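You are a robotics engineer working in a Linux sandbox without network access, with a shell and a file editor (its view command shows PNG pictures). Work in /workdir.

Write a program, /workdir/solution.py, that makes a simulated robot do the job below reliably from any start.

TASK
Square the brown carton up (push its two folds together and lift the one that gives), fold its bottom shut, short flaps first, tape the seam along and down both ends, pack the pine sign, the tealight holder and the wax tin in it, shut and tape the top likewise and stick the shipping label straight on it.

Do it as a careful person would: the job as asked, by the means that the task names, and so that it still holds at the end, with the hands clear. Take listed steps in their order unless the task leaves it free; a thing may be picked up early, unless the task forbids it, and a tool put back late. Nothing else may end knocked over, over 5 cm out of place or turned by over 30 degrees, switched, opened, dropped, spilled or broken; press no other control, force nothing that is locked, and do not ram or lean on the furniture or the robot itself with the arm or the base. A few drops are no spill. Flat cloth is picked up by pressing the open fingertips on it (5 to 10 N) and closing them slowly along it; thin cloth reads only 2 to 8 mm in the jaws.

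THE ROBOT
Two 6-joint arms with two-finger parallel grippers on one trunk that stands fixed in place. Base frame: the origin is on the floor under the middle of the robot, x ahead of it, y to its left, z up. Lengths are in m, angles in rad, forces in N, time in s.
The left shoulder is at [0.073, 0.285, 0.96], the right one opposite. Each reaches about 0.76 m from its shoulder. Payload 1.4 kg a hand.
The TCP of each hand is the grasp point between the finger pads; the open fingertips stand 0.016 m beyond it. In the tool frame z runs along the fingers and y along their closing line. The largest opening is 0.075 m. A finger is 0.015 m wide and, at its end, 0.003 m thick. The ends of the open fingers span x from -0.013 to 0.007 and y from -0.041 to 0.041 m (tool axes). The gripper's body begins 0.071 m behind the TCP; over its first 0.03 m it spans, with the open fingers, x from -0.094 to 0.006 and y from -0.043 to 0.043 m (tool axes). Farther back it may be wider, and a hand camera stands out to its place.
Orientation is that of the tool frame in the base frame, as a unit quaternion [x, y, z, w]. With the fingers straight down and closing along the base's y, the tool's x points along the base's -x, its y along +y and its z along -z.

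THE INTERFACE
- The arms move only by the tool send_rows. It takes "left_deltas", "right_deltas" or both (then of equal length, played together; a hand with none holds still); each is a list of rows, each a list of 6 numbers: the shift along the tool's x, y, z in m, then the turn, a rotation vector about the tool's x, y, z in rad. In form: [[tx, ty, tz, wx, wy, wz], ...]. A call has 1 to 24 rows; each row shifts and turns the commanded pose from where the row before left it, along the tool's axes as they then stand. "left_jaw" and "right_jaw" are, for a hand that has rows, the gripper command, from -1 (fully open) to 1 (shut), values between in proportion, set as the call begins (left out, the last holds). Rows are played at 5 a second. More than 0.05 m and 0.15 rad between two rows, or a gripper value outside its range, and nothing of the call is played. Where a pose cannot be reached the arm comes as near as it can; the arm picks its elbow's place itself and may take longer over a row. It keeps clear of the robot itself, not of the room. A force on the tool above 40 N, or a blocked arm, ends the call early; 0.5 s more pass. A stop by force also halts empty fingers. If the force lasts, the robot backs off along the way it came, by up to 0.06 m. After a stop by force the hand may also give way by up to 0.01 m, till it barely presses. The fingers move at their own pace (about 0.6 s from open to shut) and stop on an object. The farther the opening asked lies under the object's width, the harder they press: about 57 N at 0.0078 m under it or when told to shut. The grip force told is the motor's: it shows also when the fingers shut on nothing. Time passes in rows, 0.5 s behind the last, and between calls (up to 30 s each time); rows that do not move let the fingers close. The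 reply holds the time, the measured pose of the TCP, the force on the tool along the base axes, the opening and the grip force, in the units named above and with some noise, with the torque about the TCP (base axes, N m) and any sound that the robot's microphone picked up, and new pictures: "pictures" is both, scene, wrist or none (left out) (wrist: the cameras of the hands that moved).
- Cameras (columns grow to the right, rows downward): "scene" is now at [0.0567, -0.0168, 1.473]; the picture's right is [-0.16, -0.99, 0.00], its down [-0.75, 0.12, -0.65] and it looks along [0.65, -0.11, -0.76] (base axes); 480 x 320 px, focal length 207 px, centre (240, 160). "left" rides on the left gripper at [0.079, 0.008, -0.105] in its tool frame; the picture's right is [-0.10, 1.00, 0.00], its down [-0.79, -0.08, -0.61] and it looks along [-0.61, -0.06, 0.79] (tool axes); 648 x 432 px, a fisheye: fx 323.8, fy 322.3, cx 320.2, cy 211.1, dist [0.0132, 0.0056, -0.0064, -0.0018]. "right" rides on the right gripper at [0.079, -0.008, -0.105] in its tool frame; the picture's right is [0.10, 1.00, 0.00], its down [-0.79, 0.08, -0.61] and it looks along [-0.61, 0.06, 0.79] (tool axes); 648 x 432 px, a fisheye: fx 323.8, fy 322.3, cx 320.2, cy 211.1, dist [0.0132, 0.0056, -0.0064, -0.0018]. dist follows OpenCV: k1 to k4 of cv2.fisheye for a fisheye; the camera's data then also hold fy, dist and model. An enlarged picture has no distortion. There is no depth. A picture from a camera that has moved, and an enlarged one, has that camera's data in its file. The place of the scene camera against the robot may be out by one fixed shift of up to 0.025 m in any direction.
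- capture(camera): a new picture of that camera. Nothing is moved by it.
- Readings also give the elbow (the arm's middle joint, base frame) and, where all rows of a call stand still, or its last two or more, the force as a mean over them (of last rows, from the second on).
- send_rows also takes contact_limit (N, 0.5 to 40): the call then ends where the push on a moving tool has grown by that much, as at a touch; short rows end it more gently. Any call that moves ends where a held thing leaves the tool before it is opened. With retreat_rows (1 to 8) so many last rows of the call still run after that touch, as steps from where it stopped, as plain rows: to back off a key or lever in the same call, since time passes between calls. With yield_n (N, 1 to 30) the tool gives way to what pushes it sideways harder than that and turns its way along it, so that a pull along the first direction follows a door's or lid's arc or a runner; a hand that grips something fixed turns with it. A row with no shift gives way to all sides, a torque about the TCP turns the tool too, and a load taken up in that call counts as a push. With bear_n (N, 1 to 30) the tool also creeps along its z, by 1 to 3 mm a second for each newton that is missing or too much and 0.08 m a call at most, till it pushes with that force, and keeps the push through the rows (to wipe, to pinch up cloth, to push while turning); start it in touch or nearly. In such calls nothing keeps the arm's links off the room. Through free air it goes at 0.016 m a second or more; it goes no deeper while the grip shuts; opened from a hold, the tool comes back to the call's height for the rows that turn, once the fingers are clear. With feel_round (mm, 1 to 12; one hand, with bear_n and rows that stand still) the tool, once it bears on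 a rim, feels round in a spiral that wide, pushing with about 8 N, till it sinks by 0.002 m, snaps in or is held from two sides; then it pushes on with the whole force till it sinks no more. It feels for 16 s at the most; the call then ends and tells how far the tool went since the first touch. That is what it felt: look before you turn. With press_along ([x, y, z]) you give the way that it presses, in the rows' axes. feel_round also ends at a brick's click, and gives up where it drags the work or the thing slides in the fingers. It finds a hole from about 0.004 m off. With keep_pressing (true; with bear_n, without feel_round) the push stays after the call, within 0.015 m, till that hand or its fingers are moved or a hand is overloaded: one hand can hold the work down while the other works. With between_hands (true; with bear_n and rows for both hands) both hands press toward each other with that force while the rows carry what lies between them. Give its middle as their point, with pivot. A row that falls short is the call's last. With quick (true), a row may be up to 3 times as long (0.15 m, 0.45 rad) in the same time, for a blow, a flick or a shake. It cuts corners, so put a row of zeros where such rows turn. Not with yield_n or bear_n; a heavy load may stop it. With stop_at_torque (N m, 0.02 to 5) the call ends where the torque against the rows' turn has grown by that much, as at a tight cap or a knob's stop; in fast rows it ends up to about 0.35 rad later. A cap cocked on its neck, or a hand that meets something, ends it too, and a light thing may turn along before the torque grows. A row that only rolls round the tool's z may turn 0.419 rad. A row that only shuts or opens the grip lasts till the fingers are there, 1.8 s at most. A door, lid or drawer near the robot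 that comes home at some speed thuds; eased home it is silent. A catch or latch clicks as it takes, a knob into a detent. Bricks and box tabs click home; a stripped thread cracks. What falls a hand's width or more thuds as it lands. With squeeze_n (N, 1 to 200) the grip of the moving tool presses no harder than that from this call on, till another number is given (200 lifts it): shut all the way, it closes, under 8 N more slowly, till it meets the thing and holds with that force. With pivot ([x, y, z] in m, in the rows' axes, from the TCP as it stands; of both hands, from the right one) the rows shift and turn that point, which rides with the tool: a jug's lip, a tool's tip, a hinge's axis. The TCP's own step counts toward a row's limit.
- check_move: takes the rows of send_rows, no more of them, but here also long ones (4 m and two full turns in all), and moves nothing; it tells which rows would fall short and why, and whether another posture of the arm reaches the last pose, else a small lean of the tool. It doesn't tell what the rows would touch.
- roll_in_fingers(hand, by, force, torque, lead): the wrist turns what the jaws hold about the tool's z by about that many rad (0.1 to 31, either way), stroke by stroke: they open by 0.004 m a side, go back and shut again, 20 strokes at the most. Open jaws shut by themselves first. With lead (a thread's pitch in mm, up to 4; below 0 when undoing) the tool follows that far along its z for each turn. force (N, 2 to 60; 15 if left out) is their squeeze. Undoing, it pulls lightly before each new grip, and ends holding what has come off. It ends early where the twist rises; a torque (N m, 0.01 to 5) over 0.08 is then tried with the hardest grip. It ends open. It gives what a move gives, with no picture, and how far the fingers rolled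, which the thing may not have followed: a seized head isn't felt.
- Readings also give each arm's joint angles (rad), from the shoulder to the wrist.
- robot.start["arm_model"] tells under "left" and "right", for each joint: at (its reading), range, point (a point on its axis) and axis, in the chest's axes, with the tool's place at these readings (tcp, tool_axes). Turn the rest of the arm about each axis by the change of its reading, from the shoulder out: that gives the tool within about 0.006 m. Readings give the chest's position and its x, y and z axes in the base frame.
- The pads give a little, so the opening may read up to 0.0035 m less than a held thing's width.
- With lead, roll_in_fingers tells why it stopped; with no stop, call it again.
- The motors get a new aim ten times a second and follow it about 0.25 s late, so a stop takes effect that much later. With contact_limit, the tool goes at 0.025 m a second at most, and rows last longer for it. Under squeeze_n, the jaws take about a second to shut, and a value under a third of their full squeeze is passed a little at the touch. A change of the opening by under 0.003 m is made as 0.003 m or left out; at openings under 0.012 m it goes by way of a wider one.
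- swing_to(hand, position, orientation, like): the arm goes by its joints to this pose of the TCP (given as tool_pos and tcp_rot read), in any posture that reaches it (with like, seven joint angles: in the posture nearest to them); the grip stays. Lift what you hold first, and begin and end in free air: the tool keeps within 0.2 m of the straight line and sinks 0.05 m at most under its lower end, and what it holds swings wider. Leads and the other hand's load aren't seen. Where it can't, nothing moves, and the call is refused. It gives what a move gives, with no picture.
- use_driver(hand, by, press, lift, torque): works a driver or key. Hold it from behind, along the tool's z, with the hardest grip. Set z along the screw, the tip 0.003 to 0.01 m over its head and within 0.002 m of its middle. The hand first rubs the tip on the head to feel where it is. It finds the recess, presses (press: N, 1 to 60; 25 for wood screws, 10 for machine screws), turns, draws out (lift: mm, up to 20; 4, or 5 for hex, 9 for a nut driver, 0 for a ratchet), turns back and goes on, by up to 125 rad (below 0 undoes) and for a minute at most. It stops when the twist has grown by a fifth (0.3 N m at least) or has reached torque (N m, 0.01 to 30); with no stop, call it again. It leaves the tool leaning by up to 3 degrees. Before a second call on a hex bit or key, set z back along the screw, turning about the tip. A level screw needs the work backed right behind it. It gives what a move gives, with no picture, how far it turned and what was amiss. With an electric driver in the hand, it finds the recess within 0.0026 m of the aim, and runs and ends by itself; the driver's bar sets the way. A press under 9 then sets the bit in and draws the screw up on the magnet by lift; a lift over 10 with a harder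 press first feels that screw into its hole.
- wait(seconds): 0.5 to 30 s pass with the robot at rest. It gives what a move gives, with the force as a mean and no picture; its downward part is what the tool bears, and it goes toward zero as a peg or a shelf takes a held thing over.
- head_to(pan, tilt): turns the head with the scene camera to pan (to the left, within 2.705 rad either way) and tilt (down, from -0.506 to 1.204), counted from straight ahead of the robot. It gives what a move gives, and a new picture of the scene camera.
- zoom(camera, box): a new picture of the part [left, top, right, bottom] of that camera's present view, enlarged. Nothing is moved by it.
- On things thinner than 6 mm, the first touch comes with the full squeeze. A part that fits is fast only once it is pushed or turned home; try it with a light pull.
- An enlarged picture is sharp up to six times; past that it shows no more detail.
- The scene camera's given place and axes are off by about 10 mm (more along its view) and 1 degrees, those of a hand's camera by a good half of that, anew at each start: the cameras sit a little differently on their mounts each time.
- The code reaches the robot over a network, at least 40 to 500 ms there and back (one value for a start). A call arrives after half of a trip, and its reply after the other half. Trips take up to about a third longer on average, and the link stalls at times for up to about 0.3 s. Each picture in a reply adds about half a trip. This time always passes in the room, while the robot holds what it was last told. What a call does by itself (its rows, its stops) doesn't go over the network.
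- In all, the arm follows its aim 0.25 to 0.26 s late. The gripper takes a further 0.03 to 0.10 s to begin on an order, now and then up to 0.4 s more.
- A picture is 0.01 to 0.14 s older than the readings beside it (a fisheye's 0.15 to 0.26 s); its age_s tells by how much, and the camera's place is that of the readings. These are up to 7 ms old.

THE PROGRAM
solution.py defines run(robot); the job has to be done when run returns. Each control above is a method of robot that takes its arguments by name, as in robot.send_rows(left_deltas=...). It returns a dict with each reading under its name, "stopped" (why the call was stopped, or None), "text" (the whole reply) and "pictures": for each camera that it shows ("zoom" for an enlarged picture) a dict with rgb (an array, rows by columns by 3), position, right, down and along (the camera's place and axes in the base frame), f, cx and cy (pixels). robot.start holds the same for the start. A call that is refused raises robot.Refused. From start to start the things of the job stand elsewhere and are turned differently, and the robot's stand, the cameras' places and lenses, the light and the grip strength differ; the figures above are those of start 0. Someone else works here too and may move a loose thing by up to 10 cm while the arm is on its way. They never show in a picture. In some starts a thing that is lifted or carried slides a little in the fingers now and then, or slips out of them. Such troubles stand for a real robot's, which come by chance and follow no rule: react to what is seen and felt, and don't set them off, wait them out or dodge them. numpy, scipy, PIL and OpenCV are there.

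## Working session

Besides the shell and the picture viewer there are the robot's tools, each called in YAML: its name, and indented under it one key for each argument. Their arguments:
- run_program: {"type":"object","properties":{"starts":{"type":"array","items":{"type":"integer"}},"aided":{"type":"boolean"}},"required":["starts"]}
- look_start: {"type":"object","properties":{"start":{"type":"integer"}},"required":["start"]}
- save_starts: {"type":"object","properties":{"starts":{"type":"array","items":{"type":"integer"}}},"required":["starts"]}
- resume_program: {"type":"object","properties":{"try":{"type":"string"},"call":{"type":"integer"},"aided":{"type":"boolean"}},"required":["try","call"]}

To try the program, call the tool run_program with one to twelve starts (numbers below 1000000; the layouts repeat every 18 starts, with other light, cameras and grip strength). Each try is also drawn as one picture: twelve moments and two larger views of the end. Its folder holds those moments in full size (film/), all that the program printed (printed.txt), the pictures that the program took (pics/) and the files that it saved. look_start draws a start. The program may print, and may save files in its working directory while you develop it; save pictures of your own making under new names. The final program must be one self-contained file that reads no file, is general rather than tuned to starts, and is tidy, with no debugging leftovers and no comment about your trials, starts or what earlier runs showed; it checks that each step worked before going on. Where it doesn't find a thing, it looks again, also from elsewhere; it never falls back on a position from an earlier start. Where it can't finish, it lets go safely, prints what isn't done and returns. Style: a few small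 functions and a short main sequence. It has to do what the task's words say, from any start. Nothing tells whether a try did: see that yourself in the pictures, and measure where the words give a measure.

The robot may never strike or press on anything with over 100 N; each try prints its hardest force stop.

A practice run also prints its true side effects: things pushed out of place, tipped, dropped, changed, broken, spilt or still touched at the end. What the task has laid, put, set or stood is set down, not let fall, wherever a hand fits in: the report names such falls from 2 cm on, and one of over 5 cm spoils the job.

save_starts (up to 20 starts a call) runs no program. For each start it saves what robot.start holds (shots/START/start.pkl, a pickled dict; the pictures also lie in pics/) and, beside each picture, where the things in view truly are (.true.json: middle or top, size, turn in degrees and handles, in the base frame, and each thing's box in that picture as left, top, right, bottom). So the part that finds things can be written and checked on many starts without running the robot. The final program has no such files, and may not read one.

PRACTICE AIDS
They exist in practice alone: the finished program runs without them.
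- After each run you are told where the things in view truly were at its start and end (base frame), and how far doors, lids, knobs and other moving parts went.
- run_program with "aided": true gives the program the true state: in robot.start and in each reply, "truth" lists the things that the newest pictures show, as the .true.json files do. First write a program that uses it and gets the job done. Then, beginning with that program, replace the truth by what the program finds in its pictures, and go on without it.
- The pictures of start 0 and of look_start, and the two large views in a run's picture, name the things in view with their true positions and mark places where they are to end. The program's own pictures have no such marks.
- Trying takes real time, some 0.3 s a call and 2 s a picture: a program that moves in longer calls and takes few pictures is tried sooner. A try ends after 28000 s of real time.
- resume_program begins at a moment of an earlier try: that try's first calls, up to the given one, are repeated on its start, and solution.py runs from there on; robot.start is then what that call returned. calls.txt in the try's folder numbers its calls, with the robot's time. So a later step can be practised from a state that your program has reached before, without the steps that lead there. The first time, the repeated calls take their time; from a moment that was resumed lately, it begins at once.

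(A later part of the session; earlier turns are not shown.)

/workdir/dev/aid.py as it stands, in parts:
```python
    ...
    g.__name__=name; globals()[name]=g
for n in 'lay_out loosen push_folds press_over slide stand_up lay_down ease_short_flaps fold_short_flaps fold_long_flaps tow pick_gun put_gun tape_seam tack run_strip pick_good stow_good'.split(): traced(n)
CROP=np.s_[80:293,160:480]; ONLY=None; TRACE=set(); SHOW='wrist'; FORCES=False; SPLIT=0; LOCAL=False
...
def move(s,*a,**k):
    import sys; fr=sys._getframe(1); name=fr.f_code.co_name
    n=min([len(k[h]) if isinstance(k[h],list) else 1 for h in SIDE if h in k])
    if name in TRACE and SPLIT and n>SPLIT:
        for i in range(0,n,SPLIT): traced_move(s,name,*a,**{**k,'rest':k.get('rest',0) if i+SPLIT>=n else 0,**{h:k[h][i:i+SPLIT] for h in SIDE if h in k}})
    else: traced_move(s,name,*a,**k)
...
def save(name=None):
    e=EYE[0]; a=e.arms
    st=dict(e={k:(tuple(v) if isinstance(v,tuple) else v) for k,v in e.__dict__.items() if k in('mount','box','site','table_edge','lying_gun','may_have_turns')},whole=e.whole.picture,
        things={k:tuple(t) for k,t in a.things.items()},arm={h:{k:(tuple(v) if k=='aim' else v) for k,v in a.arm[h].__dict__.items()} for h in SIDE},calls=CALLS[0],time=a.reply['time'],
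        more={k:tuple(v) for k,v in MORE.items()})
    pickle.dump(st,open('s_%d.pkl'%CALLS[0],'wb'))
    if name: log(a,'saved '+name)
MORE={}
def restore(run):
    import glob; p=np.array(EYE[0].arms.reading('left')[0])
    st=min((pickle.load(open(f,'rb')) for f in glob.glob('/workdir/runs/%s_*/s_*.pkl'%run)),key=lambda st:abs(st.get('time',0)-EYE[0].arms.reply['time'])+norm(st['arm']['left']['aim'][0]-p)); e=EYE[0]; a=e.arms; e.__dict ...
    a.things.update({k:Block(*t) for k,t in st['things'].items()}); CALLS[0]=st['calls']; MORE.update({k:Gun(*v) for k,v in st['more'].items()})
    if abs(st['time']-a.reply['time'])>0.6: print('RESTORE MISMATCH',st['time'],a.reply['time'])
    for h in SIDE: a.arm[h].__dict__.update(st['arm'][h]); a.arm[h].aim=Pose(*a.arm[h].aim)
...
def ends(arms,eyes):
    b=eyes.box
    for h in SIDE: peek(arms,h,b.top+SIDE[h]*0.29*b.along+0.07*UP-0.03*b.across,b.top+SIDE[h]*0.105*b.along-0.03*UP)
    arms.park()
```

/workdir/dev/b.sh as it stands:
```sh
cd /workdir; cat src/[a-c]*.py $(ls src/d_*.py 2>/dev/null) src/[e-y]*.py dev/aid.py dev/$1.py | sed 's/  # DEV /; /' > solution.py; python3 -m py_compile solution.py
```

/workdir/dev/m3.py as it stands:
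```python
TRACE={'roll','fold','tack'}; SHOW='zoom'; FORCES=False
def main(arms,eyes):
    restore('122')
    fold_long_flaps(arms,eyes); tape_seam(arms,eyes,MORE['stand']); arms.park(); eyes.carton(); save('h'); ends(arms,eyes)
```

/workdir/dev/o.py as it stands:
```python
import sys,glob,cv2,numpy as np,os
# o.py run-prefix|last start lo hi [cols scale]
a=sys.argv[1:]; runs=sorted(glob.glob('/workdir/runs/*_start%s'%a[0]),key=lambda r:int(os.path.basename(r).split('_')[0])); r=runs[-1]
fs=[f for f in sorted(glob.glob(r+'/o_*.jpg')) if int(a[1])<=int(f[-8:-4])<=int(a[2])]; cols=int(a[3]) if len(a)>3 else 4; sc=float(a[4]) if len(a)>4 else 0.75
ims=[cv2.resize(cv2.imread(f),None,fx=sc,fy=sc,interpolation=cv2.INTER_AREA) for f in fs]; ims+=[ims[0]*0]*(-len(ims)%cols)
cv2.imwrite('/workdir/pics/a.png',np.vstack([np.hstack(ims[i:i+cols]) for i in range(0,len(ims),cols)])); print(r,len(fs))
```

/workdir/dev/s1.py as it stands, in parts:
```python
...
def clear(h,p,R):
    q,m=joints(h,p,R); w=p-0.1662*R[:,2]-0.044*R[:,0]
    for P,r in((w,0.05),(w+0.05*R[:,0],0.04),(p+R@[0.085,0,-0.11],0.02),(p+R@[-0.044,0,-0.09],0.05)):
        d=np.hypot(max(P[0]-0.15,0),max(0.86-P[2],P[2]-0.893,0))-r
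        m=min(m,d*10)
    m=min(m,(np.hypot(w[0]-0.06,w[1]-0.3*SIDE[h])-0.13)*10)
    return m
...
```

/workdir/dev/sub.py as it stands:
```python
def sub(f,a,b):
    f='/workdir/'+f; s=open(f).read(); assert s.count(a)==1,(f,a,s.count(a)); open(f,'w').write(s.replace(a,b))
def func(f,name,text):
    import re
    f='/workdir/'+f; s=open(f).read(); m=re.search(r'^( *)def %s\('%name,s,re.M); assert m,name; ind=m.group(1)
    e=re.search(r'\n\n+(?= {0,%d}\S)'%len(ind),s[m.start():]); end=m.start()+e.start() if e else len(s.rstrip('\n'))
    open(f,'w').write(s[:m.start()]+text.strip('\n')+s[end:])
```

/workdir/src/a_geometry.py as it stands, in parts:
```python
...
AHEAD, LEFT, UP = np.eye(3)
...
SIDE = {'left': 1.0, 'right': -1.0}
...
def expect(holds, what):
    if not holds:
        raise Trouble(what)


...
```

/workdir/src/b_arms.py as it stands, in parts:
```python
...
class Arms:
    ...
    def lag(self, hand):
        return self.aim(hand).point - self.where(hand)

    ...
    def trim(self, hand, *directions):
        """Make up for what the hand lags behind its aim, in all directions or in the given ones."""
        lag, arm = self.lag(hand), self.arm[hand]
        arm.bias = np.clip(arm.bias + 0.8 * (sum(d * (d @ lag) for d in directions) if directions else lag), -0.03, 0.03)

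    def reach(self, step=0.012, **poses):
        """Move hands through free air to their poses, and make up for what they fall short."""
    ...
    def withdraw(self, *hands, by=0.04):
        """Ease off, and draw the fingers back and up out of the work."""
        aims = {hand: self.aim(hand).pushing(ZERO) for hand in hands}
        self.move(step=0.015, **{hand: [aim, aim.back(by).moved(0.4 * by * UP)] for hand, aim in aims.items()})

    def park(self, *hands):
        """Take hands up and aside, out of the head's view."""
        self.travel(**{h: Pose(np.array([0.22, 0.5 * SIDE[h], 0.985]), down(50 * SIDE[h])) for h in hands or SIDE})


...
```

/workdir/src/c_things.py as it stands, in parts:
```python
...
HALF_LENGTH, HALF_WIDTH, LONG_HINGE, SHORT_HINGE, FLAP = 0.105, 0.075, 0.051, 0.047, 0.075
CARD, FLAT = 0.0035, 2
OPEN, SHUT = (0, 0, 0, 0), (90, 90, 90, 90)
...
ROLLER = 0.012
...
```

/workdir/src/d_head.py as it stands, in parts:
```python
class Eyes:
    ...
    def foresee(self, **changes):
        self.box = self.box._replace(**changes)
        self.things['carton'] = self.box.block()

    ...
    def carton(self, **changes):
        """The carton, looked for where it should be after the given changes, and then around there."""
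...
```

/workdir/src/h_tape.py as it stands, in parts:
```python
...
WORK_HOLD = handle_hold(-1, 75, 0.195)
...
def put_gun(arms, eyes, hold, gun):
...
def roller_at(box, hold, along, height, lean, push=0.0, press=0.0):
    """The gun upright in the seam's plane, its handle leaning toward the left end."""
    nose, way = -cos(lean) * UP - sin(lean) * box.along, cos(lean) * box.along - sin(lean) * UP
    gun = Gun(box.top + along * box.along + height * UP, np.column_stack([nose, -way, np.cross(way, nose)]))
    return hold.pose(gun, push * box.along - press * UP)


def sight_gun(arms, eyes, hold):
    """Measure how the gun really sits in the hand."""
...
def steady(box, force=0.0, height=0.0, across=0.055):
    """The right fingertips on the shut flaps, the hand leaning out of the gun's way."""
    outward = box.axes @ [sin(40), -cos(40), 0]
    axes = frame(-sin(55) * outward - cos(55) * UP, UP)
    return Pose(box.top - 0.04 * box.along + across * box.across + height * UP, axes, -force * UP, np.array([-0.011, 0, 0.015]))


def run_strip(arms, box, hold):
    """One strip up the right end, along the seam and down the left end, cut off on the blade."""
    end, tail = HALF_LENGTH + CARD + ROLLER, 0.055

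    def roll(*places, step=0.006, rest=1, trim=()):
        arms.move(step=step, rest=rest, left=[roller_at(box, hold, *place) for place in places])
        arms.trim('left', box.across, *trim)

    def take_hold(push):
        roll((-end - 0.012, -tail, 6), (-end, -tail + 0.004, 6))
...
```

View /workdir/pics/a.png

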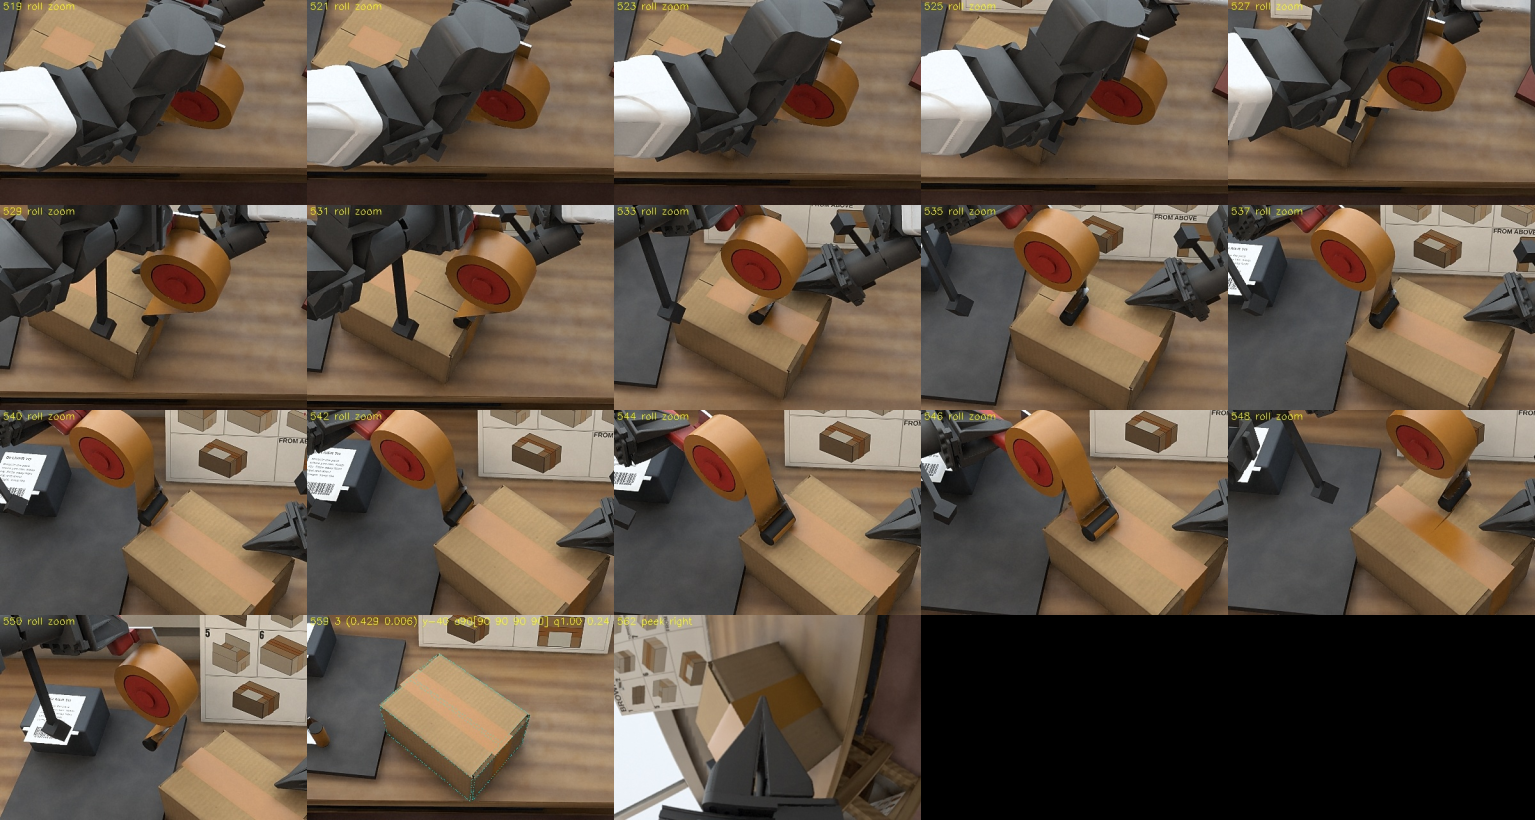

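```bash
cd /workdir && python3 - <<'E'
exec(open('/workdir/dev/sub.py').read())
func('src/h_tape.py','run_strip','''
def run_strip(arms, eyes, hold):
    """One strip up the right end, along the seam and down the left end, cut off on the blade.
    Tells whether the tape was heard to unroll on both ends."""
    box, end, tail = eyes.box, HALF_LENGTH + CARD + ROLLER, 0.055

    def roll(*places, step=0.006, rest=1, trim=()):
        arms.heard.clear()
        arms.move(step=step, rest=rest, left=[roller_at(box, hold, *place) for place in places])
        arms.trim('left', box.across, *trim)
        return arms.heard.copy()

    def take_hold(push):
        roll((-end - 0.012, -tail + 0.003, 6), (-end - 0.002, -tail + 0.004, 6), trim=[UP])
        roll((-end, -tail + 0.005, 6, push), rest=2)
        if 'rip' in roll((-end, -0.022, 6, 5)):
            return True
        roll((-end - 0.012, -0.025, 6))

    roll((-end - 0.025, 0.05, 8), (-end - 0.025, -tail + 0.003, 6), step=0.025, trim=(UP, box.along))
    expect(any(take_hold(push) for push in (6, 7.5, 9)), 'the tape does not take hold')
    early = roll((-end, -0.002, 7, 5), trim=[UP])
    early |= roll((-end, 0.004, 8, 3), (-end + 0.002, ROLLER, 10, 1), trim=[UP])
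    early |= roll((-end + 0.012, ROLLER + 0.003, 14), (-end + 0.024, ROLLER + 0.002, 18), trim=[box.along])
    arms.arm['left'].bias = arms.arm['left'].bias * [1, 1, 0]
    for along, lean in ((-0.085, 20), (-0.03, 31), (0.03, 42), (0.085, 50)):
        early |= roll((along, ROLLER, lean, 0, 7), step=0.01, trim=[box.along])
    arms.move(step=0.012, right=[steady(box), steady(box, 0, 0.035), steady(box, 0, 0.035, 0.003)])
    box = eyes.carton()
    arms.reach(right=steady(box, 0, 0.015, 0.003))
    arms.move(step=0.008, right=[steady(box, 0, 0, 0.003), steady(box, 14, 0, 0.003)])
    early |= roll((end - 0.02, ROLLER, 54, 0, 5), (end - 0.012, ROLLER, 58), trim=[box.along])
    early |= roll((end - 0.002, ROLLER / 2, 61), (end, -0.008, 63), (end, -0.02, 63), trim=[UP])
    early |= roll((end, -0.022, 63, -5), (end, -0.037, 63, -6), trim=[UP])
    late = roll((end, -tail, 63, -6), trim=[UP])
    down_the_end = 'rip' in late and arms.lag('left')[2] > -0.02
    roll((end, -tail, 28, -4), step=0.008)
    roll((0.16, -0.03, 25), (0.17, 0.06, 20), step=0.012)
    return down_the_end and 'snap' not in early
''')
sub('src/h_tape.py','    run_strip(arms, box, hold)\n','    print(run_strip(arms, eyes, hold))\n')
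open('dev/m3.py','w').write('''TRACE={'roll'}; SHOW='zoom'; FORCES=False
def main(arms,eyes):
    restore('125'); hold=sight_gun(arms,eyes,WORK_HOLD)
    print(run_strip(arms,eyes,hold)); arms.withdraw('right'); put_gun(arms,eyes,hold,MORE['stand']); eyes.foresee(flaps=SHUT,taped=True); arms.park(); eyes.carton(); save('h'); ends(arms,eyes)
''')
sub('dev/aid.py','b.top+SIDE[h]*0.29*b.along+0.07*UP-0.03*b.across','b.top+SIDE[h]*0.27*b.along+0.12*UP-0.05*b.across')
E
sh dev/b.sh m3
```

```text
(no output)
```

resume_program:
  try: "125_start4"
  call: 515
  aided: true

```text
start 4: the program ran to its end; ended at 1051 s after 58 calls; force stops 0; side effects: none; picture: runs/126_start4/film.png
truly, at the start (base frame, m): pine sign middle [0.517, -0.491, 0.764], turned -33.0 degrees; brown carton inside top [0.453, -0.12, 0.818], turned -94.0 degrees; tealight holder middle [0.49, -0.618, 0.775], turned -39.0 degrees; wax tin middle [0.409, -0.562, 0.769], turned -35.0 degrees; shipping label middle [0.588, 0.34, 0.83], turned -95.0 degrees; brown carton left bottom flap middle [0.415, -0.087, 0.748], turned to 0.0 degrees (shut 90.0, open 0.0); brown carton front bottom flap middle [0.409, -0.117, 0.742], turned to 0.0 degrees (shut 90.0, open 0.0); brown carton left wall middle [0.499, -0.093, 0.748], turned to 2.0 degrees (shut 90.0, open 0.0); brown carton back bottom flap middle [0.399, -0.266, 0.751], turned to 0.0 degrees (shut 90.0, open 0.0); red work board middle [0.477, -0.548, 0.747], turned -35.0 degrees; brown carton right bottom flap middle [0.4, -0.297, 0.744], turned to -0.0 degrees (shut 90.0, open 0.0); brown carton left top flap middle [0.584, -0.099, 0.748], turned to 0.0 degrees (shut 90.0, open 0.0); brown carton back wall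 middle [0.487, -0.272, 0.751], turned to 178.0 degrees (shut 90.0, open 0.0); red tape gun middle [0.504, 0.207, 0.784], turned -5.0 degrees; black work board middle [0.516, 0.274, 0.747], turned -95.0 degrees
truly, at the end (base frame, m): brown carton middle [0.516, -0.033, 0.792], turned -117.0 degrees; shipping label middle [0.588, 0.34, 0.83], turned -95.0 degrees; red tape gun middle [0.429, 0.402, 0.784], turned -83.0 degrees; red work board middle [0.477, -0.548, 0.747], turned -35.0 degrees; black work board middle [0.516, 0.274, 0.747], turned -95.0 degrees
truly, parts that move: brown carton left bottom flap turns from 90 (shut) to 0 (open) degrees: 0 at the start, 0 to 89.8 on the way, 89.7 at the end; brown carton front bottom flap turns from 90 (shut) to 0 (open) degrees: 0 at the start, 0 to 0 on the way, 0 at the end; brown carton left wall turns from 90 (shut) to 0 (open) degrees: 2 at the start, 2 to 90.3 on the way, 90.2 at the end; brown carton back bottom flap turns from 90 (shut) to 0 (open) degrees: 0 at the start, 0 to 90 on the way, 89.9 at the end; brown carton right bottom flap turns from 90 (shut) to 0 (open) degrees: -0 at the start, -0 to 89.8 on the way, 89.7 at the end; brown carton left top flap turns from 90 (shut) to 0 (open) degrees: 0 at the start, 0 to 98.3 on the way, 92.4 at the end; brown carton back wall turns from 90 (shut) to 0 (open) degrees: 178 at the start, 89.7 to 178 on the way, 89.8 at the end; brown carton right top flap turns from 90 (shut) to 0 (open) degrees: 97.6 at the start, 97.1 to 97.6 on the way, 97.1 at the end
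 946 #516 held gun off [ -7. -20.   0.] [-6.  2.  0.] true [ -1. -11.  -3.]
 946 #516 > run_strip
 950 #518  .roll L(1 -2 -3) T 3 (0.439 -0.007) y-29 a90[91 91 95 98] G(1 -130 -52) rot(-1 -2 1) apart 45
 952 #520  .roll L(7 8 10) T 3 (0.439 -0.007) y-29 a90[91 91 95 97] G(-2 -120 -65) rot(-1 -2 0) apart 39
     #521 heard: rip
 954 #522  .roll L(3 2 5) T 3 (0.443 -0.006) y-31 a90[91 91 94 97] G(-1 -117 -58) rot(-2 -2 1) apart 37
     #523 heard: snap, rip
 957 #524  .roll L(3 2 4) T 3 (0.443 -0.006) y-31 a90[90 91 94 97] G(1 -118 -30) rot(-2 -2 -3) apart 38
     #525 heard: rip
 959 #526  .roll L(3 2 5) T 3 (0.443 -0.006) y-31 a90[90 91 94 97] G(2 -118 -12) rot(-2 -2 -3) apart 37
 962 #528  .roll L(-8 -3 -1) T 3 (0.443 -0.006) y-31 a90[90 90 93 97] G(4 -101 9) rot(-1 -2 1) apart 31
 964 #530  .roll L(1 1 -4) T 3 (0.443 -0.006) y-31 a90[90 90 93 97] G(-1 -88 12) rot(-2 -2 0) apart 36
     #531 heard: rip
 966 #532  .roll L(2 9 1) T 3 (0.443 -0.006) y-31 a90[90 90 93 97] G(4 -84 9) rot(-2 -2 0) apart 34
     #533 heard: rip, rip
 969 #534  .roll L(-2 -6 1) T 3 (0.443 -0.006) y-31 a90[90 90 93 97] G(0 -12 9) rot(-2 -2 1) apart 27
     #535 heard: rip
 972 #536  .roll L(1 -1 1) T 3 (0.443 -0.006) y-31 a90[90 90 93 97] G(-2 39 10) rot(-3 -2 1) apart 59
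     #537 heard: rip
 975 #538  .roll L(2 3 2) T 3 (0.443 -0.006) y-31 a90[90 90 93 97] G(-3 89 10) rot(-3 -2 1) apart 106
 979 #540 BOX 3 (0.446 -0.008) y-31 a90[76 69 85 87] TRUE 3 (0.443 -0.006) y-31 a90[90 90 93 97]
     #545 heard: rip
 989 #546  .roll L(-10 -5 1) T 3 (0.457 -0.006) y-28 a90[90 90 93 97] OFF 10 0 0.010 G(3 127 9) rot(-3 -1 1) apart 130
 992 #548  .roll L(0 0 -2) T 3 (0.457 -0.006) y-28 a90[90 90 93 97] OFF 10 0 0.010 G(-1 129 -22) rot(-3 -1 1) apart 133
     #549 heard: rip
 994 #550  .roll L(7 5 -6) T 3 (0.457 -0.006) y-28 a90[90 90 92 97] OFF 10 0 0.010 G(-5 129 -37) rot(-2 -1 2) apart 128
     #551 heard: snap, rip
 996 #552  .roll L(7 4 2) T 3 (0.457 -0.006) y-28 a90[90 90 92 97] OFF 9 0 0.010 G(-5 129 -65) rot(-1 -1 2) apart 133
 999 #554  .roll L(-18 13 -17) T 3 (0.457 -0.005) y-28 a90[90 90 92 97] OFF 9 0 0.010 G(22 137 -38) rot(-2 -2 1) apart 106
     #555 heard: snap
1003 #556  .roll L(12 -6 10) T 3 (0.457 -0.006) y-28 a90[90 90 92 97] OFF 9 0 0.010 G(-15 184 50) rot(-2 -2 1) apart 158
True
1007 #557 > put_gun
1025 #565 BOX 3 (0.451 0.001) y-27 a90[90 90 90 90] ?
1025 #565 saved h
```

```bash
cd /workdir && python3 dev/o.py 4 536 999 5 0.64
```

```text
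/workdir/runs/126_start4 12
```

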